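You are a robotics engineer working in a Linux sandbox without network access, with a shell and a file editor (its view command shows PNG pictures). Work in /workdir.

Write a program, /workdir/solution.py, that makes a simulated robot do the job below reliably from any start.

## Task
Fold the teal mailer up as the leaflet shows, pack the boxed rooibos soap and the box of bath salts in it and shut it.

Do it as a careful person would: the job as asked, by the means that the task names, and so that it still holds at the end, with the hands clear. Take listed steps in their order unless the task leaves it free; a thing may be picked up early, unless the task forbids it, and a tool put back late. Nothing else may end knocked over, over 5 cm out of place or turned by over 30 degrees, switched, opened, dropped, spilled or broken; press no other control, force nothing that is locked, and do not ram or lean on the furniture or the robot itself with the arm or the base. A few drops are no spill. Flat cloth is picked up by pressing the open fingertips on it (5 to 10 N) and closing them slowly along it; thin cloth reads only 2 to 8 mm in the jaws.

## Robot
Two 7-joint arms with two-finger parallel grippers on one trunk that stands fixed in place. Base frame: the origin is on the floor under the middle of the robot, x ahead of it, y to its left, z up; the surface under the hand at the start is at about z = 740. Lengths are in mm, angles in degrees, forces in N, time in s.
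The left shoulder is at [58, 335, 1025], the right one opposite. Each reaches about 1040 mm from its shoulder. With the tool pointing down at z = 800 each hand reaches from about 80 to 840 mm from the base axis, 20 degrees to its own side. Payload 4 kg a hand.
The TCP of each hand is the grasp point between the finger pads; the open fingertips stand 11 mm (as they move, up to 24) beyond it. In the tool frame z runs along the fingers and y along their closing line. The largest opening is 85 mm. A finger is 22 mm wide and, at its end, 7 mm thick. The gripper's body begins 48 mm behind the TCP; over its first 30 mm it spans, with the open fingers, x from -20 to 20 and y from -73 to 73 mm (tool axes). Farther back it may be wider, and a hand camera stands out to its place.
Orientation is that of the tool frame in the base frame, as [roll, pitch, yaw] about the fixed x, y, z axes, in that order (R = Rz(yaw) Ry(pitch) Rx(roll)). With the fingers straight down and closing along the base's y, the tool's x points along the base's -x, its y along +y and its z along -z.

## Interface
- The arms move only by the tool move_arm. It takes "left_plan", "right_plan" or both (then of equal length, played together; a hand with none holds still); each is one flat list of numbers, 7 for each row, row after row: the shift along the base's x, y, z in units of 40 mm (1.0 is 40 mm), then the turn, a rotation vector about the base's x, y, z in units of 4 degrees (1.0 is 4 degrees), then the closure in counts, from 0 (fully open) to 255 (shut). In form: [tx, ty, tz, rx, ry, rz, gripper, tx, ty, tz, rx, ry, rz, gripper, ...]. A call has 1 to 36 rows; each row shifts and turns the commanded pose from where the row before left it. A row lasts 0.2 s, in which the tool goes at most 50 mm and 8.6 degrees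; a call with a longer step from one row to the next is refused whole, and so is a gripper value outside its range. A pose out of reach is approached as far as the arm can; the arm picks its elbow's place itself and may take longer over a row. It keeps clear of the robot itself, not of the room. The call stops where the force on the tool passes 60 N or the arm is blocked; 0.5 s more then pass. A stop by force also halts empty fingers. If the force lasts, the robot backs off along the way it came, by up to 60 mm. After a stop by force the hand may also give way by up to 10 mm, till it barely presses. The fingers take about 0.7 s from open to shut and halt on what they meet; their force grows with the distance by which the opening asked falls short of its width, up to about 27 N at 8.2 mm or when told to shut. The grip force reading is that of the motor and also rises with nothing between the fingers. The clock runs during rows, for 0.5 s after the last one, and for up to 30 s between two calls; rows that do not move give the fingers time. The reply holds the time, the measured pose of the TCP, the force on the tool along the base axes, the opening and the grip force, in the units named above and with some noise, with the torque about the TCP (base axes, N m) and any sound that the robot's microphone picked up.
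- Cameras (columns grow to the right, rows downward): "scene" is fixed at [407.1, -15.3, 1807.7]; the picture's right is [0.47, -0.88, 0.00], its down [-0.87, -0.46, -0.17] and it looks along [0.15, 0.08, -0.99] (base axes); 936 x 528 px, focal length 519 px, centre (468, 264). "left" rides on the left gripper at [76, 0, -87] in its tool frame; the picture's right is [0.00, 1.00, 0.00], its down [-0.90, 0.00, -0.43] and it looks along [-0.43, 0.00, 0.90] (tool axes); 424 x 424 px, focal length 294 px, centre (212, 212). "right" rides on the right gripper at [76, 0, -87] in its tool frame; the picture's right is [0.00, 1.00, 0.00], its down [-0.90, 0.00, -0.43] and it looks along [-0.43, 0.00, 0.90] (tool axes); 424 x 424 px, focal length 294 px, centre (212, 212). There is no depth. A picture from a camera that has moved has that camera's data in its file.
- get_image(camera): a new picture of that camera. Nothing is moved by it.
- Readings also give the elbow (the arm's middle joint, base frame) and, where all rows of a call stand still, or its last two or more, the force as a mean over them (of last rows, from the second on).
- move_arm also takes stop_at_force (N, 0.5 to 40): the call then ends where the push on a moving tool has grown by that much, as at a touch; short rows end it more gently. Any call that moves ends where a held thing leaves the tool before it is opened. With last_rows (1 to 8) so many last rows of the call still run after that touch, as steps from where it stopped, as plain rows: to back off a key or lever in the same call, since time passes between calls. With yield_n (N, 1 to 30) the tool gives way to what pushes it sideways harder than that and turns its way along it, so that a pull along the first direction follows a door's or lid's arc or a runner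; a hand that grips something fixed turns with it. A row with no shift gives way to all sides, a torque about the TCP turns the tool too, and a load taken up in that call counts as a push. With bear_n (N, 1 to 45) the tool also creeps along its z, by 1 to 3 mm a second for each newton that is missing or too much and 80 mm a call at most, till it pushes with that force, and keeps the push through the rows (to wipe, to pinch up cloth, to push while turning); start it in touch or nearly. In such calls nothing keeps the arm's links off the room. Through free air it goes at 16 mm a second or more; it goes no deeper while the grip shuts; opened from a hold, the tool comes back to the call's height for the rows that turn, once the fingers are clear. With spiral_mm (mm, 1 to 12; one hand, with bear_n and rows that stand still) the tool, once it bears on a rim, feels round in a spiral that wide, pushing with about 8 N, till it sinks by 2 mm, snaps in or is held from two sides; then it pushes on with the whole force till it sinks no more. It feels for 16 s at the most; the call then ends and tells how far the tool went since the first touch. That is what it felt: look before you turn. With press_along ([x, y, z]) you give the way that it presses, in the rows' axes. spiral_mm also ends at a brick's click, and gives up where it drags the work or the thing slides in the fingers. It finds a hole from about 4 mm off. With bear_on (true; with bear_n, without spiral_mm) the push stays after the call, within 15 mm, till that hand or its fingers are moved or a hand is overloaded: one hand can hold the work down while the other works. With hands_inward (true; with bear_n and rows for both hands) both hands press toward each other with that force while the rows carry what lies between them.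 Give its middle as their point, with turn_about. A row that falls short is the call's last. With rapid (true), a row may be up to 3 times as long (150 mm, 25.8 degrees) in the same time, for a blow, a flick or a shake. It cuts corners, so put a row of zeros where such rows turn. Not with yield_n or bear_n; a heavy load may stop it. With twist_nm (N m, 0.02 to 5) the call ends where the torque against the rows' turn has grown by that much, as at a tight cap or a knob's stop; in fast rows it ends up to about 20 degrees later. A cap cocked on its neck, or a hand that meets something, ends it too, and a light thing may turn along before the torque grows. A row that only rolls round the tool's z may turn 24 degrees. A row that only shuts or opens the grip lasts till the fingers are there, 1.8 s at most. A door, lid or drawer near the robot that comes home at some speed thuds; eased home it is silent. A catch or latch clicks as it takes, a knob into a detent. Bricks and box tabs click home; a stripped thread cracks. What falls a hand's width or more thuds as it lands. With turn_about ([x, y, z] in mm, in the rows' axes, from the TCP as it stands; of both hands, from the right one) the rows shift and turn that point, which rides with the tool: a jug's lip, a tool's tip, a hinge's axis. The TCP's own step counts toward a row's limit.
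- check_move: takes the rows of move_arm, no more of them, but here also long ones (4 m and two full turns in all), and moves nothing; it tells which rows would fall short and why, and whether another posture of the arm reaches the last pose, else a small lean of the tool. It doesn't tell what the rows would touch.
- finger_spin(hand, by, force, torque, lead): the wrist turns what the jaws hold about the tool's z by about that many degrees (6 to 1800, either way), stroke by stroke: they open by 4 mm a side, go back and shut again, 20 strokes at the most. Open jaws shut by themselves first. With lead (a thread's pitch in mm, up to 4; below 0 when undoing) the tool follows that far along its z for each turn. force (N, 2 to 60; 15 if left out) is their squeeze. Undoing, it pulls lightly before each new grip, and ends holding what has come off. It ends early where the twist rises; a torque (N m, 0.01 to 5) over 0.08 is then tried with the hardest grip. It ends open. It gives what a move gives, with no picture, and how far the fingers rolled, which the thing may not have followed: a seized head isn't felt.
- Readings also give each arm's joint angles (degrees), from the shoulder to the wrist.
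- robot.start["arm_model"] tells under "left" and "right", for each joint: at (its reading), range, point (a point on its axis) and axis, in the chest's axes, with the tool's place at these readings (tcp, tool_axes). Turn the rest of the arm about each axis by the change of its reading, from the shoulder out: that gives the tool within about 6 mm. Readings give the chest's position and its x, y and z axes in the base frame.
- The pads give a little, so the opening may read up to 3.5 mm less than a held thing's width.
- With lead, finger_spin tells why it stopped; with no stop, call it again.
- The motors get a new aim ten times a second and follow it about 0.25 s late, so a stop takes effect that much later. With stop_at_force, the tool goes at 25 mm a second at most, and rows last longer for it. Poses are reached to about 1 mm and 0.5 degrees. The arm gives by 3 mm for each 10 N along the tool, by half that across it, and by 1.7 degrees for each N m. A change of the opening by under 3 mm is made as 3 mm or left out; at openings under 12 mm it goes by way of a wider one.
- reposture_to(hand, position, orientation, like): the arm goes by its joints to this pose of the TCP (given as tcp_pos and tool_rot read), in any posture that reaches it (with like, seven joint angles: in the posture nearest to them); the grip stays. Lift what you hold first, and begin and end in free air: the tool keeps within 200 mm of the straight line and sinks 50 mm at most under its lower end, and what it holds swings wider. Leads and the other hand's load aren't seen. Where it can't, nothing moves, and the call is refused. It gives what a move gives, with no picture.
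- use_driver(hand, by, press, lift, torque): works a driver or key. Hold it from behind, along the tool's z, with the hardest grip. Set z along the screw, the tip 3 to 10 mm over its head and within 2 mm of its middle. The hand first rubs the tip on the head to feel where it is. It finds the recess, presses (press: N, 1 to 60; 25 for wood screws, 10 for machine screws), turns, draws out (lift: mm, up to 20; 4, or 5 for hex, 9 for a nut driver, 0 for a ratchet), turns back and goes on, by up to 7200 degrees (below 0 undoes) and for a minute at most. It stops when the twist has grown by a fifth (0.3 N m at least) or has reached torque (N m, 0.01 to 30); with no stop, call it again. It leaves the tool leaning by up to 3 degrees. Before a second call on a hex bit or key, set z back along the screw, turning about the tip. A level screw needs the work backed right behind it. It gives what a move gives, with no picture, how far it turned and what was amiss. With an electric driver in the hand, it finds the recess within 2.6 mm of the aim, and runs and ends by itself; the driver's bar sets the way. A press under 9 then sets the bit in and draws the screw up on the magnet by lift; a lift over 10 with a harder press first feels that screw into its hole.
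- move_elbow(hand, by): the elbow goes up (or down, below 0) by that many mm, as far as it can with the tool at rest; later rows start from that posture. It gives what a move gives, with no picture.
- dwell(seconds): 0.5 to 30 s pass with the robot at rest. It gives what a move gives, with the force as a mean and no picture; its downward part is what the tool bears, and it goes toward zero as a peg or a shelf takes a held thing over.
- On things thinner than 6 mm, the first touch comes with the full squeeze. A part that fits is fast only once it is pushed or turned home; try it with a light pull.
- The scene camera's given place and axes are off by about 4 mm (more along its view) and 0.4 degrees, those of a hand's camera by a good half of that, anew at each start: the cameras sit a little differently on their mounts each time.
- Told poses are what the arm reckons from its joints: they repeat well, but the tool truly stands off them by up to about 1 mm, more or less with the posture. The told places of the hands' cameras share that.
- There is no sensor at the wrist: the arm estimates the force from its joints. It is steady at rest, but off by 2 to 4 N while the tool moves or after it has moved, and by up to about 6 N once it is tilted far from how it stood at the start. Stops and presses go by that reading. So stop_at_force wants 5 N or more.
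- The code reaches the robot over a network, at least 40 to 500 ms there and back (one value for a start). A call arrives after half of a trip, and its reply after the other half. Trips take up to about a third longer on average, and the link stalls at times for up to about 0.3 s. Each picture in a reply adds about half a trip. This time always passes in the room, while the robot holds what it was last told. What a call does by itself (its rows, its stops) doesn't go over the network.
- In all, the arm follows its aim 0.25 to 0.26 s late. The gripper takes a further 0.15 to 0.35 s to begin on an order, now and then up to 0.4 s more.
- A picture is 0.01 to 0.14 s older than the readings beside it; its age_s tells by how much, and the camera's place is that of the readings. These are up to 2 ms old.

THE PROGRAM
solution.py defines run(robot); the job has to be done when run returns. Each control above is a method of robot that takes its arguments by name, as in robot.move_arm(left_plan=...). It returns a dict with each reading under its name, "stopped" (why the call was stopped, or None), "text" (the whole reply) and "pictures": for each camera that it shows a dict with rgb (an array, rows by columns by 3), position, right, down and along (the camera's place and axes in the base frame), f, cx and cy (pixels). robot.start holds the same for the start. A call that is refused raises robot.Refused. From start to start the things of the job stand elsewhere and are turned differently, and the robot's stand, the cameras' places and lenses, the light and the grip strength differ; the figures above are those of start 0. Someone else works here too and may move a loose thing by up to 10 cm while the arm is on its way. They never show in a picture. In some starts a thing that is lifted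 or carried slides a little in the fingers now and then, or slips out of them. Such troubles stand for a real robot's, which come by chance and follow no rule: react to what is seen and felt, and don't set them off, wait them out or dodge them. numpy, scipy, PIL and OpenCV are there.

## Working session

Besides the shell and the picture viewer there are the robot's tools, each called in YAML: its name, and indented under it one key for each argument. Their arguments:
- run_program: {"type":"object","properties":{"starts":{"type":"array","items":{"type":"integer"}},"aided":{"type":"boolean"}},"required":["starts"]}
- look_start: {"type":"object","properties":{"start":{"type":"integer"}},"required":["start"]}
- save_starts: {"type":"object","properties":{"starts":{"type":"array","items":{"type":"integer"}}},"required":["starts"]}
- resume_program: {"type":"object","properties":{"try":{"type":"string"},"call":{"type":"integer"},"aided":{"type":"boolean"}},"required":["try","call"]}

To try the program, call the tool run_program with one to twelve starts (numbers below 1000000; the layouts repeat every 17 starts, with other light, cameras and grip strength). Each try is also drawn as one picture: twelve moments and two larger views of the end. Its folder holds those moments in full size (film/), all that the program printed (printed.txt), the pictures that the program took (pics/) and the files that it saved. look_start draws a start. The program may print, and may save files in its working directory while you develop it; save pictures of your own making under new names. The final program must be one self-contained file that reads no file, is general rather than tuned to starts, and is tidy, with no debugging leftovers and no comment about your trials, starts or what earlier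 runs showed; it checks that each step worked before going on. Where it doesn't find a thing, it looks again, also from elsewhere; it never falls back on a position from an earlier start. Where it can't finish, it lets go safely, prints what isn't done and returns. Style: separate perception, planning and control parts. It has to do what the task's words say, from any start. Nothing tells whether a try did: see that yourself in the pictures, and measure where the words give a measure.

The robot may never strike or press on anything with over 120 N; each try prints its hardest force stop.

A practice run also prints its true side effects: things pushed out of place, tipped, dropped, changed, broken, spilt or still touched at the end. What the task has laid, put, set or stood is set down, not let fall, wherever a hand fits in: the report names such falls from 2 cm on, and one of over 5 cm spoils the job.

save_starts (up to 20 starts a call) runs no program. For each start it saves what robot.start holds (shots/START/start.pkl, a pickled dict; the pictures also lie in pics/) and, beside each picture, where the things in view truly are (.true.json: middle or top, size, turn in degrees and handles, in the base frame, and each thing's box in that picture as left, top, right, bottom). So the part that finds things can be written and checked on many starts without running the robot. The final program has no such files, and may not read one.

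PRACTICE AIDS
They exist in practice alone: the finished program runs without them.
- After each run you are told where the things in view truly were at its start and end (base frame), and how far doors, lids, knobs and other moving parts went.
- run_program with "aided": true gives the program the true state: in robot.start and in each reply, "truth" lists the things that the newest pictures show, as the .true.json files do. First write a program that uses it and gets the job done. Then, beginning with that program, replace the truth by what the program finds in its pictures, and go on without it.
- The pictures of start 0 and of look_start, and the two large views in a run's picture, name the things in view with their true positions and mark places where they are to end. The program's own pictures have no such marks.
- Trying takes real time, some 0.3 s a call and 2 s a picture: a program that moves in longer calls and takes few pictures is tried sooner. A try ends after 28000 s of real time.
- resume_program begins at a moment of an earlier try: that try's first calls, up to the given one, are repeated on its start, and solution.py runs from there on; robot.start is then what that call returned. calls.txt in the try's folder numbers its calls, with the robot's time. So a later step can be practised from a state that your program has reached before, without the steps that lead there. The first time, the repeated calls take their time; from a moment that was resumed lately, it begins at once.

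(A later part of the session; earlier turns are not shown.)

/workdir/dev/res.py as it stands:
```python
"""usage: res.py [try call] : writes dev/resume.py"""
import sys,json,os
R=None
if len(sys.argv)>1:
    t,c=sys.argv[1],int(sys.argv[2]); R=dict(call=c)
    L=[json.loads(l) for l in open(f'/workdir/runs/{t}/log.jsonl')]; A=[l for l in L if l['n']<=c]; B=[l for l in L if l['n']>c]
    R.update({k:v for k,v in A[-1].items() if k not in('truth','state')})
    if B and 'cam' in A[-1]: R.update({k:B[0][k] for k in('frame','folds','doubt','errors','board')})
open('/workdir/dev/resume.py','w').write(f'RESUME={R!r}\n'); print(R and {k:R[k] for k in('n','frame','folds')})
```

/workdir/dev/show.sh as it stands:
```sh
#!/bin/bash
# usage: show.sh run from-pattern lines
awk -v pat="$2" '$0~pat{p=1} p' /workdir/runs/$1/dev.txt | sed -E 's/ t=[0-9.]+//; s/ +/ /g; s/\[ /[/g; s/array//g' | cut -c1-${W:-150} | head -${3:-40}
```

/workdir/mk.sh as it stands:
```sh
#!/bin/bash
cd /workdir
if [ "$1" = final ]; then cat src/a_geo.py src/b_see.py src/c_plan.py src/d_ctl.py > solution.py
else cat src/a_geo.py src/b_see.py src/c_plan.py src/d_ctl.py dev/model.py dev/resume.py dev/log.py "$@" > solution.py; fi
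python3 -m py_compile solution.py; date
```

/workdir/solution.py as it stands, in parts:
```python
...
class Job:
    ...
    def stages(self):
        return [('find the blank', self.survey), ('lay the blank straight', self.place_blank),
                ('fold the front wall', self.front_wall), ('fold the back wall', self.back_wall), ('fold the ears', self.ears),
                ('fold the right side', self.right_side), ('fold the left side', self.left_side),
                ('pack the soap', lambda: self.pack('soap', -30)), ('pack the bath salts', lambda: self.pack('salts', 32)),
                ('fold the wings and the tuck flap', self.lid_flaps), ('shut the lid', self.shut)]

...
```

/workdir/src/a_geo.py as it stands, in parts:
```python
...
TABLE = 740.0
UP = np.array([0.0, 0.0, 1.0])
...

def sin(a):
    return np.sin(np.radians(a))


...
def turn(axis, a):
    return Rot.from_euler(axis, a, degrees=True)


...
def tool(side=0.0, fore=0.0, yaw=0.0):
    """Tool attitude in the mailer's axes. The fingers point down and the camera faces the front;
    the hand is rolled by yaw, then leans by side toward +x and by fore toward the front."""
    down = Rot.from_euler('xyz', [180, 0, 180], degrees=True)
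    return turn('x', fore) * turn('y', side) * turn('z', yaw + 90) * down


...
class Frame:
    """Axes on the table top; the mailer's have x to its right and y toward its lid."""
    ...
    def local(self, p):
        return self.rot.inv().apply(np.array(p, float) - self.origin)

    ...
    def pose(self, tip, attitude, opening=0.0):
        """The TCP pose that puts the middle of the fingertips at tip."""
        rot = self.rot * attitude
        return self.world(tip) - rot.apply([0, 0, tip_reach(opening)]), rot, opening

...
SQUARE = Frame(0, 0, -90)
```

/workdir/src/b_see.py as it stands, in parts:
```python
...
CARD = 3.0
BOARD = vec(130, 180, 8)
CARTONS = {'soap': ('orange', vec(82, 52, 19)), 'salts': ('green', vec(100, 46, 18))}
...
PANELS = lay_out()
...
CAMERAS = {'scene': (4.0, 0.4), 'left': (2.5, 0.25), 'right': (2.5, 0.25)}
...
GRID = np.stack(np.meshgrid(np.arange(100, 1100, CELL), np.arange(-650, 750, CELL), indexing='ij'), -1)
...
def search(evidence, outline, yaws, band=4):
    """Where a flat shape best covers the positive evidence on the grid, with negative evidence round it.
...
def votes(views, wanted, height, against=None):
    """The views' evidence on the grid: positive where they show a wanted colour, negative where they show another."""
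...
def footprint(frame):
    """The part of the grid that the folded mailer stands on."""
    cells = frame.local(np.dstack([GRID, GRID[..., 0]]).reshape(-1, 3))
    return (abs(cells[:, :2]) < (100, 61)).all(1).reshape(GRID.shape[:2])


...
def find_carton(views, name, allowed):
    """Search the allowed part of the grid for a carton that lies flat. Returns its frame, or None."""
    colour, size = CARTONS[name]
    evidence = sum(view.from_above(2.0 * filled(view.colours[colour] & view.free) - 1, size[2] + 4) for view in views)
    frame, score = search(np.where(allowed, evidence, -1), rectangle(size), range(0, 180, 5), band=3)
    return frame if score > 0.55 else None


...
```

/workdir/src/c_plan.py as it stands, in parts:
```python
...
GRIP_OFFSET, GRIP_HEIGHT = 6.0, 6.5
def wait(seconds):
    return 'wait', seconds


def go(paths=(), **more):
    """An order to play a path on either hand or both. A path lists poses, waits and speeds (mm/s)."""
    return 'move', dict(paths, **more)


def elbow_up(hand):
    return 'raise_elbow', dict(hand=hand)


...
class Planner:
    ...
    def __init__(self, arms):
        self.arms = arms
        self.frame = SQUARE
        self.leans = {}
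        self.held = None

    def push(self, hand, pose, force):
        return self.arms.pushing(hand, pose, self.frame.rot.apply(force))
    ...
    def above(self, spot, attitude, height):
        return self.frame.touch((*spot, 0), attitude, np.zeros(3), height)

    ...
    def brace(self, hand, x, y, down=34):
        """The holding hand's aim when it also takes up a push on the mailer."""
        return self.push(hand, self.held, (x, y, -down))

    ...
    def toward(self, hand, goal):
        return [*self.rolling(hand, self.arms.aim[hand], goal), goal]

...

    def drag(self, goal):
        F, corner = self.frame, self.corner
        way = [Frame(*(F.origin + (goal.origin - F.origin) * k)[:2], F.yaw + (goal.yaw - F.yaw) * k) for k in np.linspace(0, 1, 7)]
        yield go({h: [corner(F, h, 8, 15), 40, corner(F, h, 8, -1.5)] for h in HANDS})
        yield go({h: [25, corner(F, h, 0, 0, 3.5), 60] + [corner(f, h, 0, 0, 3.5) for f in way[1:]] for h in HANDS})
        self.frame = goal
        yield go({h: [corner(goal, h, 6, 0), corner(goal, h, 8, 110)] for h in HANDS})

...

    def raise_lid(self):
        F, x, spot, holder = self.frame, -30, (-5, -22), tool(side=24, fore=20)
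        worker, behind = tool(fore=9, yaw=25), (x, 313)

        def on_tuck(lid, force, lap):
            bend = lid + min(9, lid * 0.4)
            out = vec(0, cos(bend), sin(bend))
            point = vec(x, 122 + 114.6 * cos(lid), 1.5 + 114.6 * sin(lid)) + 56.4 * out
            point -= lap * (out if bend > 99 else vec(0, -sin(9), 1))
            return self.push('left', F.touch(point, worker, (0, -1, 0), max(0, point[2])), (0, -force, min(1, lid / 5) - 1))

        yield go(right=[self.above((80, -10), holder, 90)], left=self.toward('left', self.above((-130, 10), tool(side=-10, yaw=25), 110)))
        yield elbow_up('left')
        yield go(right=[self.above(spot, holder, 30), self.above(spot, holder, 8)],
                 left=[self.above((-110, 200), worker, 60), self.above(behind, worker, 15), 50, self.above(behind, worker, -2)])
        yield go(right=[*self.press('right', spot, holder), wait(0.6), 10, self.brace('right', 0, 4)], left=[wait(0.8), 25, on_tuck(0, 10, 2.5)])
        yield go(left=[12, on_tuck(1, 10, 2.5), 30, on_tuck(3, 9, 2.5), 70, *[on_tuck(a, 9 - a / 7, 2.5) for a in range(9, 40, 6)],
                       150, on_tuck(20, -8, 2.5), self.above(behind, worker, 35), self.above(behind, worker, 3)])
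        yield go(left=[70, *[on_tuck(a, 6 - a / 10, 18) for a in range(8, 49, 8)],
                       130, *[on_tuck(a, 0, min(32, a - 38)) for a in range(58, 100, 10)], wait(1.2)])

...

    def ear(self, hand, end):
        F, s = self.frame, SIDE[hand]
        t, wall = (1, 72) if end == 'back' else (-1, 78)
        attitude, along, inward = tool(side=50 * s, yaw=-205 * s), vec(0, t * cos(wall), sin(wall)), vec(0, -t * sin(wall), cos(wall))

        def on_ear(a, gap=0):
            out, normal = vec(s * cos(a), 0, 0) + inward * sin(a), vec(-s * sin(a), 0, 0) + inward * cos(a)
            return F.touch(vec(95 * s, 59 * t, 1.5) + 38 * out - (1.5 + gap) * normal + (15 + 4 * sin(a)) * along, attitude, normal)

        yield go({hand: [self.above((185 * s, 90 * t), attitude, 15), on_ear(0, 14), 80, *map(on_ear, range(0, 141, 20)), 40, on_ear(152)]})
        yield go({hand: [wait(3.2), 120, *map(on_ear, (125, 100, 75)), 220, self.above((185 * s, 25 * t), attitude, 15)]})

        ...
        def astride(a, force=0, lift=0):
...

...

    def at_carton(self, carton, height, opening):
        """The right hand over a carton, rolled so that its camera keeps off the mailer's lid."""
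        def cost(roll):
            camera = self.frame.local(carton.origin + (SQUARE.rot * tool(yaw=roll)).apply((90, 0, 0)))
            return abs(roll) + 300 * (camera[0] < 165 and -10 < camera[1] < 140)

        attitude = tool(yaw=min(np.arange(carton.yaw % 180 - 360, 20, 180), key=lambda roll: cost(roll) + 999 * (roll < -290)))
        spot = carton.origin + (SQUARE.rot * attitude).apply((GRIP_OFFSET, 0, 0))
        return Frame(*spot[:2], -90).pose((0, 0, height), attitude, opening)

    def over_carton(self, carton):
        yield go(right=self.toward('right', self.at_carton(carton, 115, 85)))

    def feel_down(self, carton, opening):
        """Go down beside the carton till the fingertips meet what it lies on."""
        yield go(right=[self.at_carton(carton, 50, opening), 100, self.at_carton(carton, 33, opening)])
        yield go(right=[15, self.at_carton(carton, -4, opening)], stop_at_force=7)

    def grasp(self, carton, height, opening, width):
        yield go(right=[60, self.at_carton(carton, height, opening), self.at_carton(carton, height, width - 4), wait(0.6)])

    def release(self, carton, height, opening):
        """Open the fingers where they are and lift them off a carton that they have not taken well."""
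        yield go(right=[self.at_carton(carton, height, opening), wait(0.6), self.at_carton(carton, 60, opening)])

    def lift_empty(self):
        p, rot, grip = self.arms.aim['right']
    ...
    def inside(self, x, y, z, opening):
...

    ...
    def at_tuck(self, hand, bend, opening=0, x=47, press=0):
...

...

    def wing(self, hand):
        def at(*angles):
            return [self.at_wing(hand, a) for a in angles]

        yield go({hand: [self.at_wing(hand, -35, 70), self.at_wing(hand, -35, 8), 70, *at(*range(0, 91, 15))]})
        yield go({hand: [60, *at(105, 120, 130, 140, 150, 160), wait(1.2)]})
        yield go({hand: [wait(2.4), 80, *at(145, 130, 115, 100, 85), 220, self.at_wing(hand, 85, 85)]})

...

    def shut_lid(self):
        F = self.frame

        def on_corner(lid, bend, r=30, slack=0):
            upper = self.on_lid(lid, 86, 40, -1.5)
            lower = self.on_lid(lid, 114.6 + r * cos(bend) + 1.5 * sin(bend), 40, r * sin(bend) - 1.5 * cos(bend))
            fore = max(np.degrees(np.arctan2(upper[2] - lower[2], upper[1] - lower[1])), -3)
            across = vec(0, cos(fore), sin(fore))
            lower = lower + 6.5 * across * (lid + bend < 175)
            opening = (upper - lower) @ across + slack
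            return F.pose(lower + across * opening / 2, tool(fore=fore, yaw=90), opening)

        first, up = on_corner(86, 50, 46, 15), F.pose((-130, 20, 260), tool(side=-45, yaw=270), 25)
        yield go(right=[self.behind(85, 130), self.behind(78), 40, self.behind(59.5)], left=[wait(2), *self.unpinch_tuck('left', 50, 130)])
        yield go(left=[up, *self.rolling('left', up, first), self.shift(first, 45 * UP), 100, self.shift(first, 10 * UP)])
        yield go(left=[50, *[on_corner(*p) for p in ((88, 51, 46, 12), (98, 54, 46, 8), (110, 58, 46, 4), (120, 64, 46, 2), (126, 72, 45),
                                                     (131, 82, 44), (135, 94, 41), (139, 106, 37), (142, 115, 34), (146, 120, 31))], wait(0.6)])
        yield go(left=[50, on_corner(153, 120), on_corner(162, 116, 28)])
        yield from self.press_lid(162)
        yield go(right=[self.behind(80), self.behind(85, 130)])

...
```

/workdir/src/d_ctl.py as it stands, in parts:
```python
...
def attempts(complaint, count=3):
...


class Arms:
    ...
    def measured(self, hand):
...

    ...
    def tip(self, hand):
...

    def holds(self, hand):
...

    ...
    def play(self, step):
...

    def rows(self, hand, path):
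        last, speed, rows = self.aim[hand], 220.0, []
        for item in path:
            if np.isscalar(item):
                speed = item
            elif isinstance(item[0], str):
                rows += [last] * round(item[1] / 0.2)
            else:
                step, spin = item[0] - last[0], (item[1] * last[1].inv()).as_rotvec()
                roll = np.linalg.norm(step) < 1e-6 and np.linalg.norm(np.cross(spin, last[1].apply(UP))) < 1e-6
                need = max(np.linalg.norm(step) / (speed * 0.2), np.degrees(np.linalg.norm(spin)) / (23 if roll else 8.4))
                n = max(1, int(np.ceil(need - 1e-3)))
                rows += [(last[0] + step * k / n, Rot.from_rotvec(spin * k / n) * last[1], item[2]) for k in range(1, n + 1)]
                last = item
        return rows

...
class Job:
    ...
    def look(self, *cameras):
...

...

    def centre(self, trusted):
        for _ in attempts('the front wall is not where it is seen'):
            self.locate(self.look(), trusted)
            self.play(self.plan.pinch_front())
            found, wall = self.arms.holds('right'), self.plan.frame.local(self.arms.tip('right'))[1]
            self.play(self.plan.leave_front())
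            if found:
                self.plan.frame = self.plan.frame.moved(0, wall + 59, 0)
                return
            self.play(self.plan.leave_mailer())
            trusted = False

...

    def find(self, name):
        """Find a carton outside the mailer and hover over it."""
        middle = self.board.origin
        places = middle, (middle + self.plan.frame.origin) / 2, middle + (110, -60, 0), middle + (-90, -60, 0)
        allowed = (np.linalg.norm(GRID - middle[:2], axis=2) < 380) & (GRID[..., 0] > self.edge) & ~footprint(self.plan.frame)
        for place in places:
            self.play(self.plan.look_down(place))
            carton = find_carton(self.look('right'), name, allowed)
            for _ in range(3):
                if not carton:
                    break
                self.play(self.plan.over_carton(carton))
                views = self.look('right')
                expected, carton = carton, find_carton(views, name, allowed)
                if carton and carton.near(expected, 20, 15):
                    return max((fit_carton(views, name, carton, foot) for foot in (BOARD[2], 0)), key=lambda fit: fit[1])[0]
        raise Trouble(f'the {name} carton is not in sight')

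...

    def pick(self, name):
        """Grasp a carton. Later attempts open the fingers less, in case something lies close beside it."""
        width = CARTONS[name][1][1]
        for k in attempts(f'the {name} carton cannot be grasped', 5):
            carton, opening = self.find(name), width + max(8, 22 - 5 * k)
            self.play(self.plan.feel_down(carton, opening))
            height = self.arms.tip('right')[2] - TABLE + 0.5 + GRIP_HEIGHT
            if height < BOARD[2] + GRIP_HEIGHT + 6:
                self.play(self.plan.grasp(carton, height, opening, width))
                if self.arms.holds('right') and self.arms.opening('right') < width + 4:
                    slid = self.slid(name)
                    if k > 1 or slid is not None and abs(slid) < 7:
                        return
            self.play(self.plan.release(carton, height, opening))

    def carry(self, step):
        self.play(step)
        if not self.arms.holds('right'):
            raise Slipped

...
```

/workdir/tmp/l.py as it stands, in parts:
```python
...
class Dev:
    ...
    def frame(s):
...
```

```bash
cd /workdir && python3 - <<'E'
import re
p='src/c_plan.py'; s=open(p).read()
old=s[s.index("    def at_carton(self"):s.index("    def feel_down(self")]
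new='''    def at_carton(self, carton, height, opening):
        attitude = tool(yaw=self.roll + (carton.yaw - self.roll + 90) % 180 - 90)
        spot = carton.origin + (SQUARE.rot * attitude).apply((GRIP_OFFSET, 0, 0))
        return Frame(*spot[:2], -90).pose((0, 0, height), attitude, opening)

    def over_carton(self, carton):
        """The right hand goes over a carton, rolled so that its camera keeps off the mailer's lid."""
        def cost(roll):
            camera = self.frame.local(carton.origin + (SQUARE.rot * tool(yaw=roll)).apply((90, 0, 0)))
            return abs(roll) + 300 * (camera[0] < 160 and 15 < camera[1] < 140) + 999 * (roll < -275)

        self.roll = min(np.arange(carton.yaw % 180 - 360, 20, 180), key=cost)
        yield go(right=self.toward('right', self.at_carton(carton, 115, 85)))
        if self.roll < -180:
            yield elbow_up('right')

    def touch_carton(self, carton):
        yield go(right=[self.at_carton(carton, 55, 0), wait(0.6)])
        yield go(right=[15, self.at_carton(carton, 4, 0)], stop_at_force=6)

    def draw_carton(self, by):
        """The shut fingertips bear on the carton's top and draw it along."""
        p, rot = self.arms.measured('right')
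        yield go(right=[15, (p - 2 * UP, rot, 0), 25, (p - 2 * UP + by, rot, 0), wait(0.4), 100, (p + 40 * UP + by, rot, 0)])

'''
s=s.replace(old,new)
s=s.replace("        self.held = None\n","        self.held = None\n        self.roll = 0\n",1)
open(p,'w').write(s)
p='src/d_ctl.py'; s=open(p).read()
s=s.replace('''    def find(self, name):
        """Find a carton outside the mailer and hover over it."""
        middle = self.board.origin
        places = middle, (middle + self.plan.frame.origin) / 2, middle + (110, -60, 0), middle + (-90, -60, 0)
        allowed = (np.linalg.norm(GRID - middle[:2], axis=2) < 380) & (GRID[..., 0] > self.edge) & ~footprint(self.plan.frame)
''','''    def outside(self):
        """The part of the grid where a carton may lie before it is packed."""
        return (np.linalg.norm(GRID - self.board.origin[:2], axis=2) < 380) & (GRID[..., 0] > self.edge) & ~footprint(self.plan.frame)

    def find(self, name):
        """Find a carton outside the mailer and hover over it."""
        middle, allowed = self.board.origin, self.outside()
        places = middle, (middle + self.plan.frame.origin) / 2, middle + (110, -60, 0), middle + (-90, -60, 0)
''')
old=s[s.index("    def pick(self"):s.index("    def carry(self")]
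new='''    def make_room(self, name, carton):
        """Draw a carton sideways, away from the other one or else from the mailer."""
        self.play(self.plan.over_carton(carton))
        other = find_carton(self.look('right'), *CARTONS.keys() - {name}, self.outside()) or self.plan.frame
        self.play(self.plan.touch_carton(carton))
        on_top = self.arms.tip('right')[2] - TABLE > BOARD[2] + 6
        self.play(self.plan.draw_carton(carton.rot.apply((0, -np.copysign(25, carton.local(other.origin)[1]) * on_top, 0))))

    def pick(self, name):
        """Grasp a carton. Where a finger lands on something close beside it, make room first."""
        width = CARTONS[name][1][1]
        for k in attempts(f'the {name} carton cannot be grasped', 6):
            carton, opening = self.find(name), width + max(12, 22 - 4 * k)
            self.play(self.plan.feel_down(carton, opening))
            height = self.arms.tip('right')[2] - TABLE + 0.5 + GRIP_HEIGHT
            beside = height < BOARD[2] + GRIP_HEIGHT + 6
            if beside:
                self.play(self.plan.grasp(carton, height, opening, width))
                if self.arms.holds('right') and self.arms.opening('right') < width + 4:
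                    slid = self.slid(name)
                    if k > 2 or slid is not None and abs(slid) < 7:
                        return
            self.play(self.plan.release(carton, height, opening))
            if not beside:
                self.make_room(name, carton)

'''
s=s.replace(old,new)
open(p,'w').write(s)
E
sed -n 1,200p dev/log.py | cut -c1-200 | head -120; sed -n '152,158p' runs/091_start2013/calls.txt
```

```text
# ---- development aids
import json,sys,pickle,time,os
np.set_printoptions(precision=1,suppress=True,linewidth=200)
MID={'front ear':(121.2,-89.2),'back ear':(121.2,89.2),'outer wall':(130,0),'wall top':(164.8,0),'inner wall':(199.1,0),'lid wing':(110.3,180.1),'lid':(0,179.5),'tuck flap':(0,264.9),'front wall':(0,-
def true_frame(T):
    M={'front wall':(0,-59),'back wall':(0,59),'left outer wall':(-98.2,0),'right outer wall':(98.2,0)}
    a=[];b=[]
    for n,p in M.items():
        if 'teal mailer '+n in T: a.append(p); b.append(T['teal mailer '+n]['pivot'][:2])
    if 'teal mailer' in T: a.append((0,0)); b.append(T['teal mailer']['centre'][:2])
    for n,t in T.items():
        if 'now' in t and t['centre'][2]<742.5 and n.startswith('teal'):
            k=n[12:]; sg=-1 if 'left' in k else 1; c=MID[k.replace('left ','').replace('right ','')]
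            a.append((sg*c[0],c[1])); b.append(t['centre'][:2])
    if len(a)<2: return None
    a=np.array(a)@[1,1j]; b=np.array(b)@[1,1j]; r=np.sum((b-b.mean())*np.conj(a-a.mean())); r/=abs(r); o=b.mean()-r*a.mean()
    return Frame(o.real,o.imag,np.degrees(np.angle(r)))
class Spy:
    def __init__(s,robot):
        s.robot=robot; s.Refused=robot.Refused; s.start=dict(robot.start); s.n=RESUME['call'] if RESUME else 0; s.job=None; s.truth={}; s.note(robot.start); s.was=None
        if 'left_tcp_pos' not in s.start: s.start.update(robot.dwell(seconds=0.5)); s.n+=1
        if 'arm_model' not in s.start: s.start['arm_model']=ARM_MODEL
    def note(s,r):
        if r.get('truth'): s.truth={x['name']:x for x in r['truth']}
    def save(s,**k):
        J=s.job
        with open('log.jsonl','a') as f: f.write(json.dumps(dict(n=s.n,frame=[*J.plan.frame.origin[:2],J.plan.frame.yaw],folds=J.folds,doubt=J.eyes.doubt,errors={c:list(e) for c,e in J.eyes.errors.ite
            board=J.board and [*J.board.origin[:2],J.board.yaw],edge=J.edge,held=J.plan.held and [list(J.plan.held[0]),list(J.plan.held[1].as_quat()),0],
            aim={h:[list(a[0]),list(a[1].as_quat()),float(a[2])] for h,a in J.arms.aim.items()},**k),default=float)+'\n')
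    def tell(s,r,hands):
        J=s.job; A=J.arms; F=J.plan.frame; old=A.state; A.state=r; i=F.rot.inv()
        for h in hands:
            print(f"   #{s.n} t={r['time_s']} {h[0]}",F.local(A.tip(h)),'e',i.apply(A.measured(h)[0]-A.aim[h][0]),'F',i.apply(r[h+'_contact_force']),'w',A.opening(h),np.round(r[h+'_joint angles']).ast
        A.state=old
        extra=[l[:200] for l in r['text'].split('\n') if l and not l.startswith(('left_','right_','chest','time_s','left joints','right joints','stops so far'))]
        if extra: print('  TXT',s.n,extra)
    def move_arm(s,**k):
        s.n+=1; r=s.robot.move_arm(**k); s.tell(r,[h for h in HANDS if h+'_plan' in k]); s.save(stopped=bool(r['stopped'])); return r
    def reposture_to(s,**k):
        s.n+=1; r=s.robot.reposture_to(**k); print('   reposture'); s.tell(r,[k['hand']]); return r
    def move_elbow(s,**k):
        s.n+=1; r=s.robot.move_elbow(**k); s.tell(r,[k['hand']]); return r
    def get_image(s,camera):
        s.n+=1; r=s.robot.get_image(camera=camera); s.note(r)
        s.save(cam=camera,truth=r.get('truth'),state={k:v for k,v in s.job.arms.state.items() if k.startswith(('left_','right_'))}); return r
    def __getattr__(s,k): return getattr(s.robot,k)
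    def angles(s):
        sh=lambda n:''.join(w[0] for w in n.split()[2:]) if n.split()[2]!='lid' else 'lid'
        return ' '.join(f"{sh(n)}={t['now']:.0f}" for n,t in sorted(s.truth.items()) if 'now' in t and n.startswith('teal') and abs(t['now'])>1.5)
SPY=None; TAIL=1
def off(F,T): return f"{T.local(F.origin)[:2]} {(F.yaw-T.yaw+90)%180-90:.1f}" if T and F else None
NAMES={'soap':'boxed rooibos soap','salts':'box of bath salts'}
def spy_on():
    g=globals()
    def wrap(name,after):
        f=g[name]
        def w(*a,**k):
            t=time.process_time(); r=f(*a,**k); print('  ',name,after(r,*a,**k),'%.1fs'%(time.process_time()-t)); return r
        g[name]=w
    wrap('fit_mailer',lambda r,v,F,*a:f"{[x.camera[0] for x in v]} was {off(F,true_frame(SPY.truth))} now {off(r[0],true_frame(SPY.truth))} share {r[1]:.2f} moved {off(r[0],F)}")
    wrap('search',lambda r,*a,**k:'%.2f'%r[1])
    wrap('fold_seen',lambda r,v,F,folds,name,least:f"{name} {r}")
    def cf(name):
        t=SPY.truth.get(NAMES[name]); return t and Frame(*t['centre'][:2],t['yaw'])
    wrap('find_carton',lambda r,v,name,al:f"{name} {r and r.origin[:2]} err {off(r,cf(name))}")
    wrap('fit_carton',lambda r,v,name,F,foot:f"{name} foot {foot} err {off(r[0],cf(name))} share {r[1]:.2f}")
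    def held(r,v,name,foot,rot):
        t=SPY.truth.get(NAMES[name]); return f"{r[0]} share {r[1]:.2f} true {t and (rot.inv().apply(t['centre']-foot)-[0,0,t['size'][2]/2],t['tilt'])}"
    wrap('fit_held',held)
    wrap('find_board',lambda r,v:r and (r.origin[:2],r.yaw))
    play=Arms.play
    def p(s,step):
        print('step',getattr(step,'__name__','-'),f'#{SPY.n}'); return play(s,step)
    Arms.play=p
    look=Eyes.look
    def l(s,state,cams):
        r=look(s,state,cams); F=SPY.job.plan.frame
        print(f'  see #{SPY.n}',SPY.angles(),[(n,F.local(SPY.truth[m]['centre']),round(SPY.truth[m]['yaw']-F.yaw),SPY.truth[m]['tilt']) for n,m in NAMES.items() if m in SPY.truth and 'left outer' in S
    Eyes.look=l
    init=Job.__init__
    def i(s,robot):
        init(s,robot); SPY.job=s
        if RESUME and 'aim' in RESUME:
            R=RESUME; s.plan.frame=Frame(*R['frame']); s.folds=R['folds']; s.eyes.doubt=R['doubt']; s.eyes.errors={c:np.array(e) for c,e in R['errors'].items()}
            s.board=R['board'] and Frame(*R['board']); s.edge=R['edge']; pose=lambda a:(np.array(a[0]),Rot.from_quat(a[1]),a[2]); s.plan.held=R['held'] and pose(R['held'])
            s.arms.aim={h:pose(a) for h,a in R['aim'].items()}
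            if R.get('stopped'): s.arms.settle(HANDS)
    Job.__init__=i
    stages=Job.stages
    Job.stages=lambda s:(g['custom'](s,stages(s)) if 'custom' in g else stages(s))
_run=run
def run(robot):
    global SPY
    SPY=Spy(robot); spy_on(); out=sys.stdout; sys.stdout=open('dev.txt','w',buffering=1)
    try: _run(SPY)
    finally: sys.stdout=out; print(''.join(open('dev.txt').readlines()[-TAIL:])[:160*TAIL])
152 424.1 s move_arm
153 424.5 s get_image
154 426.4 s move_arm
155 428.4 s move_arm
156 431.2 s move_arm
157 434.2 s move_arm
158 434.6 s get_image
```

```bash
cd /workdir && cat > dev/x13.py <<'E'
def custom(job, stages):
    return stages[7:]
E
python3 dev/res.py 091_start2013 124 && ./mk.sh dev/x13.py && python3 -c "import ast;ast.parse(open('solution.py').read())"
```

```text
{'n': 124, 'frame': [553.6296602159177, 127.6402527528336, -89.35512156906034], 'folds': {'front': 90, 'back': 90, 'lid': -5, 'left back ear': 90, 'left front ear': 90, 'right back ear': 90, 'right front ear': 90, 'right inner': 90, 'right outer': 90, 'right top': 90, 'left inner': 90, 'left outer': 90, 'left top': 90}}
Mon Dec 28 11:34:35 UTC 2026
```

resume_program:
  try: "091_start2013"
  call: 124
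  aided: true

```text
start 2013: the program ran to its end; ended at 575 s after 83 calls; force stops 0; side effects: none; picture: runs/092_start2013/film.png
truly, at the start (base frame, mm): teal mailer middle [527.0, 126.0, 741.0], turned -60.0 degrees; boxed rooibos soap middle [575.0, -298.0, 757.0], turned 67.0 degrees; teal mailer inside top [531.0, 128.0, 743.0], turned -60.0 degrees; box of bath salts middle [490.0, -263.0, 757.0], turned 67.0 degrees; teal mailer left outer wall middle [462.0, 238.0, 741.0], turned to -0.0 degrees (shut 90.0, open 0.0); teal mailer back wall middle [606.0, 171.0, 741.0], turned to -0.0 degrees (shut 90.0, open 0.0); teal mailer left back ear middle [543.0, 275.0, 741.0], turned to 0.0 degrees (shut 90.0, open 0.0); teal mailer left wall top middle [444.0, 268.0, 741.0], turned to 0.0 degrees (shut 90.0, open 0.0); teal mailer front wall middle [449.0, 80.0, 741.0], turned to 0.0 degrees (shut 90.0, open 0.0); teal mailer left front ear middle [389.0, 186.0, 741.0], turned to -0.0 degrees (shut 90.0, open 0.0); teal mailer left inner wall middle [427.0, 298.0, 741.0], turned to 0.0 degrees (shut 90.0, open 0.0); teal mailer lid middle [682.0, 216.0, 741.0], turned to -0.0 degrees (shut 90.0, open 0.0); teal mailer left lid wing middle [627.0, 312.0, 741.0], turned to 0.0 degrees (shut 90.0, open 0.0); toiletries board middle [532.0, -280.0, 744.0], turned 67.0 degrees; teal mailer right outer wall middle [593.0, 13.0, 741.0], turned to -0.0 degrees (shut 90.0, open 0.0); teal mailer right back ear middle [665.0, 66.0, 741.0], turned to 0.0 degrees (shut 90.0, open 0.0)
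truly, at the end (base frame, mm): teal mailer middle [550.0, 128.0, 741.0], turned -87.0 degrees; teal mailer right wall top middle [555.0, 33.0, 805.0], turned to 88.5 degrees (shut 90.0, open 0.0); teal mailer right outer wall middle [555.0, 30.0, 773.0], turned to 89.6 degrees (shut 90.0, open 0.0); teal mailer right lid wing middle [555.0, 42.0, 780.0], turned to 90.8 degrees (shut 90.0, open 0.0); teal mailer right inner wall middle [555.0, 37.0, 774.0], turned to 90.8 degrees (shut 90.0, open 0.0); teal mailer left wall top middle [545.0, 223.0, 804.0], turned to 91.8 degrees (shut 90.0, open 0.0); teal mailer left outer wall middle [545.0, 227.0, 773.0], turned to 89.6 degrees (shut 90.0, open 0.0); teal mailer left inner wall middle [545.0, 220.0, 773.0], turned to 87.5 degrees (shut 90.0, open 0.0); teal mailer back wall middle [608.0, 131.0, 773.0], turned to 91.0 degrees (shut 90.0, open 0.0); teal mailer lid middle [550.0, 128.0, 804.0], turned to 89.6 degrees (shut 90.0, open 0.0); teal mailer tuck flap middle [494.0, 125.0, 775.0], turned to 90.0 degrees (shut 90.0, open 0.0); teal mailer front wall middle [491.0, 125.0, 773.0], turned to 89.3 degrees (shut 90.0, open 0.0); toiletries board middle [532.0, -280.0, 744.0], turned 67.0 degrees; mailer leaflet middle [937.0, -3.0, 873.0], turned -91.0 degrees; small orange t-shirt middle [862.0, 446.0, 773.0], its own corners (two of the hem, then the upper outer ends) [[797.0, 440.0, 741.0], [845.0, 443.0, 741.0], [895.0, 346.0, 741.0], [808.0, 519.0, 741.0]], the middle of its top edge [942.0, 433.0, 742.0], 19% lying open
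truly, parts that move: teal mailer left outer wall turns from 90 (shut) to 0 (open) degrees: -0 at the start, -0.1 to 90.5 on the way, 89.6 at the end; teal mailer back wall turns from 90 (shut) to 0 (open) degrees: -0 at the start, -0 to 135.3 on the way, 91 at the end; teal mailer left back ear turns from 90 (shut) to 0 (open) degrees: 0 at the start, -1.4 to 148.5 on the way, 89.5 at the end; teal mailer left wall top turns from 90 (shut) to 0 (open) degrees: 0 at the start, -1.7 to 92.8 on the way, 91.8 at the end; teal mailer front wall turns from 90 (shut) to 0 (open) degrees: 0 at the start, 0 to 136 on the way, 89.3 at the end; teal mailer left front ear turns from 90 (shut) to 0 (open) degrees: -0 at the start, -2.3 to 145.6 on the way, 89.5 at the end; teal mailer left inner wall turns from 90 (shut) to 0 (open) degrees: 0 at the start, 0 to 129.5 on the way, 87.5 at the end; teal mailer lid turns from 90 (shut) to 0 (open) degrees: -0 at the start, -29 to 95.1 on the way, 89.6 at the end
The mailer is folded, packed and shut.
```

```bash
cd /workdir && W=200 dev/show.sh 092_start2013 "look_down" 75
```

```text
step look_down #124
 #125 r [411.4 -25.3 201.4] e [2.1 0.9 1.3] F [-0.8 -1.1 -1.4] w 85.1 [-30 41 -61 88 36 73 142]
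 see #126 lbe=90 lfe=90 liw=87 low=90 lwt=92 rwt=89 [('soap', ([376.7, 6.1, 17. ]), 177, 0), ('salts', ([389.9, -68. , 17. ]), 156, 0)]
 search 0.66 0.1s
 find_carton soap [564. -250.] err [-1. -0.] -3.0 0.1s
step over_carton #126
 #127 r [375.1 6.9 117. ] e [3.3 0.1 1.9] F [-0.9 -1.6 -0.2] w 85.1 [14 37 8 89 -6 54 78]
 see #128 lbe=90 lfe=90 liw=87 low=90 lwt=92 rbe=90 rfe=90 row=90 rwt=89 [('soap', ([376.7, 6.1, 17. ]), 177, 0), ('salts', ([389.9, -68. , 17. ]), 156, 0)]
 search 0.89 0.1s
 find_carton soap [564. -250.] err [-1. -0.] -3.0 0.1s
 fit_carton soap foot 8.0 err [-0.4 0.3] -2.1 share 0.84 0.0s
 fit_carton soap foot 0 err [-0.9 0.9] -4.2 share 0.48 0.0s
step feel_down #128
 #129 r [374.4 6.3 34.1] e [3.2 -0.1 1. ] F [-2. -1.4 -1.1] w 74.4 [13 44 6 92 -6 44 79]
 #130 r [374.3 6.7 25.7] e [3.1 0.3 29.5] F [0.2 3.1 0. ] w 74.7 [13 45 6 92 -6 43 79]
 TXT 130 ["stopped in row 6 (right hand): the force on the tool changed by as much as was asked; the commanded pose now lies on the row's line, as far along as the tool got"]
step release #130
 #131 r [370.8 6.4 59.7] e [-0.3 -0.1 -0.4] F [-0.8 0.5 -0.7] w 74.4 [13 42 6 92 -5 46 80]
step over_carton #131
 #132 r [370.4 6.2 114.4] e [-0.7 -0.2 -0.7] F [-2.5 -0.2 0. ] w 85.1 [13 37 6 89 -4 54 79]
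 see #133 lbe=90 liw=87 low=90 lwt=92 rbe=90 rfe=90 riw=90 row=90 rwt=89 [('soap', ([376.7, 6.1, 17. ]), 177, 0), ('salts', ([389.9, -68. , 17. ]), 156, 0)]
 search 0.74 0.1s
 find_carton salts [488. -262.] err [0.1 2.2] -2.0 0.1s
step touch_carton #133
 #134 r [370.4 5.7 54.6] e [-0.7 -0.8 -0.4] F [-0.5 -0.2 0. ] w 0.0 [12 41 5 92 -4 47 80]
 #135 r [370.2 6.4 26.7] e [-0.9 -0. 22.7] F [-1.7 -3.1 -0.1] w 0.0 [13 44 6 92 -6 44 81]
 TXT 135 ["stopped in row 12 (right hand): the force on the tool changed by as much as was asked; the commanded pose now lies on the row's line, as far along as the tool got"]
step draw_carton #135
 #136 r [372.7 31.4 66.5] e [0.5 -0. -0.2] F [-4. 0.7 -0.2] w 0.0 [12 43 5 85 -5 52 81]
step look_down #136
 #137 r [410.4 -26.3 199.9] e [1. -0.1 0. ] F [-1.4 0.5 -0.6] w 84.7 [-32 44 -68 88 42 76 139]
 see #138 lbe=90 lfe=90 liw=87 low=90 lwt=92 rwt=89 [('soap', ([379. , 31.1, 17. ]), 176, 0), ('salts', ([389.9, -68. , 17. ]), 156, 0)]
 search 0.72 0.1s
 find_carton soap [588. -250.] err [0.9 1.1] -2.0 0.1s
step over_carton #138
 #139 r [373. 30.7 115.9] e [1. -0. 1.] F [-1.1 -1.3 0.7] w 84.7 [10 40 2 83 -1 57 77]
 see #140 lbe=90 lfe=90 liw=87 low=90 lwt=92 rbe=90 riw=90 row=90 rwt=89 [('soap', ([379. , 31.1, 17. ]), 176, 0), ('salts', ([389.9, -68. , 17. ]), 156, 0)]
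 search 0.91 0.1s
 find_carton soap [588. -250.] err [0.9 1.1] -2.0 0.1s
 fit_carton soap foot 8.0 err [-0.4 -0.2] 0.4 share 1.00 0.0s
 fit_carton soap foot 0 err [-0.7 1.6] -2.4 share 0.51 0.0s
step feel_down #140
 #141 r [374.2 30.9 33.8] e [0.6 -0.8 0.8] F [-2.2 -0.3 -0.8] w 69.9 [9 47 1 86 0 47 79]
 #142 r [374.3 31.9 7.7] e [0.8 0.2 11.7] F [-2.2 -0.4 0.5] w 69.9 [9 49 0 87 0 44 79]
 TXT 142 ["stopped in row 13 (right hand): the force on the tool changed by as much as was asked; the commanded pose now lies on the row's line, as far along as the tool got"]
step grasp #142
 #143 r [373.2 31.5 15.9] e [-0.2 -0.3 0.5] F [-1.4 -1.2 1.6] w 52.2 [9 48 0 87 0 45 79]
 see #144 lbe=90 liw=87 low=90 lwt=92 rbe=90 rfe=90 riw=90 row=90 rwt=89 [('soap', ([379. , 31.1, 17. ]), 176, 0), ('salts', ([389.9, -68. , 17. ]), 156, 0)]
 fit_held [-0.9 1.2 -1. ] share 1.00 true (([-0.1, -0. , -1.9]), 0) 0.1s
step bring #144
 #145 r [204.7 -31.2 45.6] e [-0.3 -1.1 -1.1] F [-0.1 0.7 -1.6] w 52.2 [15 47 -24 86 22 51 135]
 see #148 bw=90 fw=89 rbe=90 rfe=90 riw=90 row=90 rwt=89 [('soap', ([205.4, -24.9, 48. ]), 269, 0), ('salts', ([389.9, -68. , 17. ]), 156, 0)]
 fit_mailer ['s', 'l', 'r'] was [-0.4 3.8] -2.0 now [0.2 0.4] 0.5 share 0.99 moved [0.7 -3.4] 2.4 1.1s
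step over_mailer #148
 #149 r [-31.2 -3.5 84.3] e [-1.2 -1.4 -0.5] F [-0.4 1.2 -2.6] w 52.2 [36 63 -26 42 21 75 131]
 see #150 bw=90 fw=89 lfe=90 liw=87 low=90 lwt=92 riw=90 row=90 rwt=89 [('soap', ([-30. , 2.3, 86. ]), -90, 4), ('salts', ([386.1, -81.2, 17. ]), 154, 0)]
 fit_held [-1.5 1.6 -0.7] share 1.00 true (([-0.2, -1. , -1.2]), 4) 0.1s
step lower #150
 #151 r [-30.6 -2.9 12.8] e [-0.6 -0.8 8. ] F [-1.5 -0.1 -0.9] w 52.2 [35 68 -25 46 22 67 130]
 TXT 151 ["stopped in row 27 (right hand): the force on the tool changed by as much as was asked; the commanded pose now lies on the row's line, as far along as the tool got"]
step back_out #151
 #152 r [-29.8 -2.5 100.7] e [0.3 -0.5 0.6] F [-1.7 -2.5 -2.1] w 56.2 [36 62 -26 41 21 77 131]
step leave_mailer #152
 #153 r [200.6 -24.5 108.8] e [0.6 0.5 -1.3] F [-3.7 0.8 -1.5] w 85.1 [12 45 -28 81 23 60 138]
 reposture
 #154 l [-299.3 36.1 199.5] e [0.3 0.1 0. ] F [-3.6 -1. -1.4] w 0.0 [-52 58 -41 62 -12 88 -67]
 reposture
 #155 r [200.3 -25.1 110. ] e [0.3 -0.1 -0.1] F [-1.8 1. -2.8] w 85.1 [12 45 -28 81 22 60 138]
step look_down #155
 #156 r [407.6 -40.9 199.8] e [0.4 -0.6 -0.3] F [-0.8 -1.4 -0.8] w 85.1 [-15 31 -33 88 18 66 159]
 see #157 liw=87 low=90 lwt=92 rfe=90 row=90 rwt=89 [('soap', ([-30. , 3.3, 12. ]), -90, 0), ('salts', ([386.1, -81.2, 17. ]), 154, 0)]
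 search 0.90 0.1s
 find_carton salts [488. -262.] err [0.1 2.2] 3.0 0.1s
step over_carton #157
 #158 r [379.4 -80.8 115.5] e [-0.1 0.1 0.4] F [-0.6 -0.2 0.1] w 85.1 [44 37 52 105 -35 56 93]
```

```bash
cd /workdir && cat mk.sh; awk 'length>140 {print FILENAME": "FNR": "length": "$0}' src/*.py; python3 -m pyflakes --version 2>/dev/null; time python3 dev/fake.py 2 5 11 16 2>&1 | tail -30
```

```text
#!/bin/bash
cd /workdir
if [ "$1" = final ]; then cat src/a_geo.py src/b_see.py src/c_plan.py src/d_ctl.py > solution.py
else cat src/a_geo.py src/b_see.py src/c_plan.py src/d_ctl.py dev/model.py dev/resume.py dev/log.py "$@" > solution.py; fi
python3 -m py_compile solution.py; date
src/b_see.py: 242: 142:     frame, score = search(votes(views, ['teal'], CARD), lambda yaw: [turn('z', yaw).apply(p[3]) for p in PANELS.values()], range(-270, 90, 3))
src/b_see.py: 267: 144:     spread = np.concatenate([spread, loose] + [np.repeat(CAMERAS[view.camera], 3) * (doubt if view.camera == 'scene' else 1) for view in views])
src/c_plan.py: 148: 145:         yield go(right=[wait(3.6), 100, on_wall(125), self.above((x, -75), tool(side=20), 80), 220, self.above((130, -100), tool(side=10), 100)],
src/c_plan.py: 166: 145:         yield go(right=[*self.press('right', spot, holder), wait(0.6), 10, self.brace('right', 0, 4)], left=[wait(0.8), 25, on_tuck(0, 10, 2.5)])
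src/c_plan.py: 280: 146:         yield go(left=[60, (p + UP, rot, 0), 220, self.above((-30, -10), attitude, 90), astride(66, lift=25), 60, astride(66, lift=4), wait(0.4)])
src/c_plan.py: 281: 152:         yield go(left=[20, astride(68, 3), astride(74, 4), wait(0.2), astride(80, 5), wait(0.2), astride(86, 6), wait(0.2), astride(92, 12), wait(0.4)])
src/c_plan.py: 297: 148:         yield self.along_side(hand, 40, [100, 53, 12, 42], [100, 50, 0, 38], [100, 43, 0, 32], [100, 40, 0, 25], [100, 38, 0, 18], [101, 28, 0, 16])
src/c_plan.py: 405: 154:         yield go(right=[180, self.frame.pose((190, -25, 90), tool(), grip), self.inside(x, y - 11, 90, grip), self.inside(x, y, 84, grip)], carrying=True)
src/c_plan.py: 413: 145:         yield go(right=[self.inside(x, y, z, opening), wait(0.6), 100, self.inside(x, y, z + 20, opening), 220, self.inside(x, y, 100, opening)])
src/c_plan.py: 442: 149:         yield go({hand: [self.at_tuck(hand, bend, opening, 160), 120, *[self.at_tuck(hand, bend, w) for w in (opening, opening / 2, 0)], wait(0.6)]})
src/c_plan.py: 487: 144:                                                      (131, 82, 44), (135, 94, 41), (139, 106, 37), (142, 115, 34), (146, 120, 31))], wait(0.6)])
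src/c_plan.py: 498: 148:         yield go(left=[60, self.on_top(180, 12, 10), 220, self.on_top(180, 12, 110), self.frame.pose((-230, -40, 150), tool(side=-10, yaw=90), 48)])
src/d_ctl.py: 331: 152:         self.folds.update({'front': 90, 'back': 90, 'lid': -5, **{f'{hand} {part}': 90 for part in ('outer', 'top', 'inner', 'front ear', 'back ear')}})
  !! raise_side right short 0 margin J6=12 [ 50  72 -37  20  43 105 -60]
  !! roll_side left short 0 margin J4=12 [ -6  49 -34 132 -42 -48  35]
  !! clear_hands left short 0 margin J4=7 [-49  25 -37 127 -19  -6  39]
The mailer is folded, packed and shut.
2 time 368
  !! roll_side left short 0 margin J4=12 [ -5  49 -34 131 -43 -49  35]
  !! clear_hands left short 0 margin J4=8 [-48  24 -37 127 -21  -6  40]
The mailer is folded, packed and shut.
5 time 368
  !! roll_side right short 0 margin J4=11 [  -7   80  -69  123  159   52 -135]
  !! roll_side left short 0 margin J4=12 [ -5  49 -34 131 -43 -49  35]
  !! clear_hands left short 0 margin J4=8 [-48  24 -37 127 -21  -6  40]
The mailer is folded, packed and shut.
11 time 362
  !! roll_side left short 0 margin J4=12 [ -5  49 -34 131 -43 -49  35]
  !! clear_hands left short 0 margin J4=8 [-48  24 -37 127 -21  -6  40]
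The mailer is folded, packed and shut.
16 time 370
real	0m18.286s
user	0m19.058s
sys	0m0.131s
```

```bash
cd /workdir && cp -r src old/src_092 && python3 - <<'E'
def sub(p,pairs):
    s=open(p).read()
    for a,b in pairs:
        assert s.count(a)==1,(a,s.count(a)); s=s.replace(a,b)
    open(p,'w').write(s)
sub('src/b_see.py',[
("""    frame, score = search(votes(views, ['teal'], CARD), lambda yaw: [turn('z', yaw).apply(p[3]) for p in PANELS.values()], range(-270, 90, 3))""",
"""    frame, score = search(votes(views, ['teal'], CARD), lambda yaw: [turn('z', yaw).apply(p[3]) for p in PANELS.values()],
                          range(-270, 90, 3))"""),
("""    spread = np.concatenate([spread, loose] + [np.repeat(CAMERAS[view.camera], 3) * (doubt if view.camera == 'scene' else 1) for view in views])""",
"""    mounts = [np.repeat(CAMERAS[view.camera], 3) * (doubt if view.camera == 'scene' else 1) for view in views]
    spread = np.concatenate([spread, loose] + mounts)"""),
])
sub('src/c_plan.py',[
("""self.above((x, -75), tool(side=20), 80), 220, self.above((130, -100), tool(side=10), 100)],""",
"""self.above((x, -75), tool(side=20), 80),
                        220, self.above((130, -100), tool(side=10), 100)],"""),
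("""10, self.brace('right', 0, 4)], left=[wait(0.8), 25, on_tuck(0, 10, 2.5)])""",
"""10, self.brace('right', 0, 4)],
                 left=[wait(0.8), 25, on_tuck(0, 10, 2.5)])"""),
("""astride(66, lift=25), 60, astride(66, lift=4), wait(0.4)])""","""astride(66, lift=25),
                       60, astride(66, lift=4), wait(0.4)])"""),
("""astride(80, 5), wait(0.2), astride(86, 6), wait(0.2), astride(92, 12), wait(0.4)])""","""astride(80, 5), wait(0.2),
                       astride(86, 6), wait(0.2), astride(92, 12), wait(0.4)])"""),
("""[100, 43, 0, 32], [100, 40, 0, 25], [100, 38, 0, 18], [101, 28, 0, 16])""","""[100, 43, 0, 32],
                              [100, 40, 0, 25], [100, 38, 0, 18], [101, 28, 0, 16])"""),
("""self.inside(x, y - 11, 90, grip), self.inside(x, y, 84, grip)], carrying=True)""","""self.inside(x, y - 11, 90, grip), self.inside(x, y, 84, grip)],
                 carrying=True)"""),
("""self.inside(x, y, z + 20, opening), 220, self.inside(x, y, 100, opening)])""","""self.inside(x, y, z + 20, opening),
                        220, self.inside(x, y, 100, opening)])"""),
("""opening, 160), 120, *[self.at_tuck(hand, bend, w) for w in (opening, opening / 2, 0)], wait(0.6)]})""","""opening, 160),
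                         120, *[self.at_tuck(hand, bend, w) for w in (opening, opening / 2, 0)], wait(0.6)]})"""),
("""        yield go(left=[50, *[on_corner(*p) for p in ((88, 51, 46, 12), (98, 54, 46, 8), (110, 58, 46, 4), (120, 64, 46, 2), (126, 72, 45),
                                                     (131, 82, 44), (135, 94, 41), (139, 106, 37), (142, 115, 34), (146, 120, 31))], wait(0.6)])""",
"""        curl = ((88, 51, 46, 12), (98, 54, 46, 8), (110, 58, 46, 4), (120, 64, 46, 2), (126, 72, 45),
                (131, 82, 44), (135, 94, 41), (139, 106, 37), (142, 115, 34), (146, 120, 31))
        yield go(left=[50, *[on_corner(*p) for p in curl], wait(0.6)])"""),
("""220, self.on_top(180, 12, 110), self.frame.pose((-230""","""220, self.on_top(180, 12, 110),
                       self.frame.pose((-230"""),
("""    def shut_lid(self):
        F = self.frame
""","""    def shut_lid(self):
        \"\"\"The left hand spans lid and tuck flap and curls the flap in as the lid comes down; the right one backs the mailer.\"\"\"
        F = self.frame
"""),
("""    def drag(self, goal):
""","""    def drag(self, goal):
        \"\"\"Slide the blank from where it lies to goal.\"\"\"
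"""),
("""    def raise_lid(self):
""","""    def raise_lid(self):
        \"\"\"Stand the lid up, so that a finger can reach the back wall's edge.\"\"\"
"""),
("""    def ear(self, hand, end):
""","""    def ear(self, hand, end):
        \"\"\"Sweep an ear of the front or back wall inward.\"\"\"
"""),
("""    def wing(self, hand):
        def at""","""    def wing(self, hand):
        \"\"\"Sweep a wing of the lid inward and pinch it against the lid.\"\"\"
        def at"""),
])
sub('src/d_ctl.py',[
("""        self.folds.update({'front': 90, 'back': 90, 'lid': -5, **{f'{hand} {part}': 90 for part in ('outer', 'top', 'inner', 'front ear', 'back ear')}})""",
"""        self.folds.update(front=90, back=90, lid=-5)
        self.folds.update({f'{hand} {part}': 90 for part in ('outer', 'top', 'inner', 'front ear', 'back ear')})"""),
("""    def centre(self, trusted):
""","""    def centre(self, trusted):
        \"\"\"Find the mailer's y by pinching its front wall.\"\"\"
"""),
("""    def rows(self, hand, path):
""","""    def rows(self, hand, path):
        \"\"\"Cut a path into poses that lie one row of move_arm apart.\"\"\"
"""),
])
s=open('src/a_geo.py').read()
s='''"""Folds the teal mailer, packs the soap and the bath salts in it and shuts it.

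The parts, in their order: geometry, shapes, perception (Eyes), planning (Planner) and control (Arms, Job).
Lengths are in mm, angles in degrees and forces in N.
"""
'''+s.replace("\n\ndef sin(a):","\n\n# ---------------------------------------------------------------- geometry\n\ndef sin(a):",1)
open('src/a_geo.py','w').write(s)
E
head -24 src/a_geo.py; awk 'length>140 {print FILENAME": "FNR": "length}' src/*.py; python3 dev/fake.py 0 | tail -3; ./mk.sh final; cp solution.py old/final_b.py; grep -n -i "truth\|debug\|trial\|open(" solution.py
```

```text
"""Folds the teal mailer, packs the soap and the bath salts in it and shuts it.

The parts, in their order: geometry, shapes, perception (Eyes), planning (Planner) and control (Arms, Job).
Lengths are in mm, angles in degrees and forces in N.
"""
import re
from contextlib import contextmanager, suppress

import cv2
import numpy as np
from scipy.ndimage import distance_transform_edt, map_coordinates
from scipy.spatial.transform import Rotation as Rot

HANDS = ('left', 'right')
SIDE = {'left': -1, 'right': 1}
OTHER = {'left': 'right', 'right': 'left'}
TABLE = 740.0
UP = np.array([0.0, 0.0, 1.0])
SHOULDER = {'left': np.array([58.0, 335.0, 1025.0]), 'right': np.array([58.0, -335.0, 1025.0])}


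# ---------------------------------------------------------------- geometry

def sin(a):
  !! clear_hands left short 0 margin J4=8 [-48  24 -37 128 -21  -6  40]
The mailer is folded, packed and shut.
0 time 365
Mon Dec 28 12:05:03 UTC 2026
```

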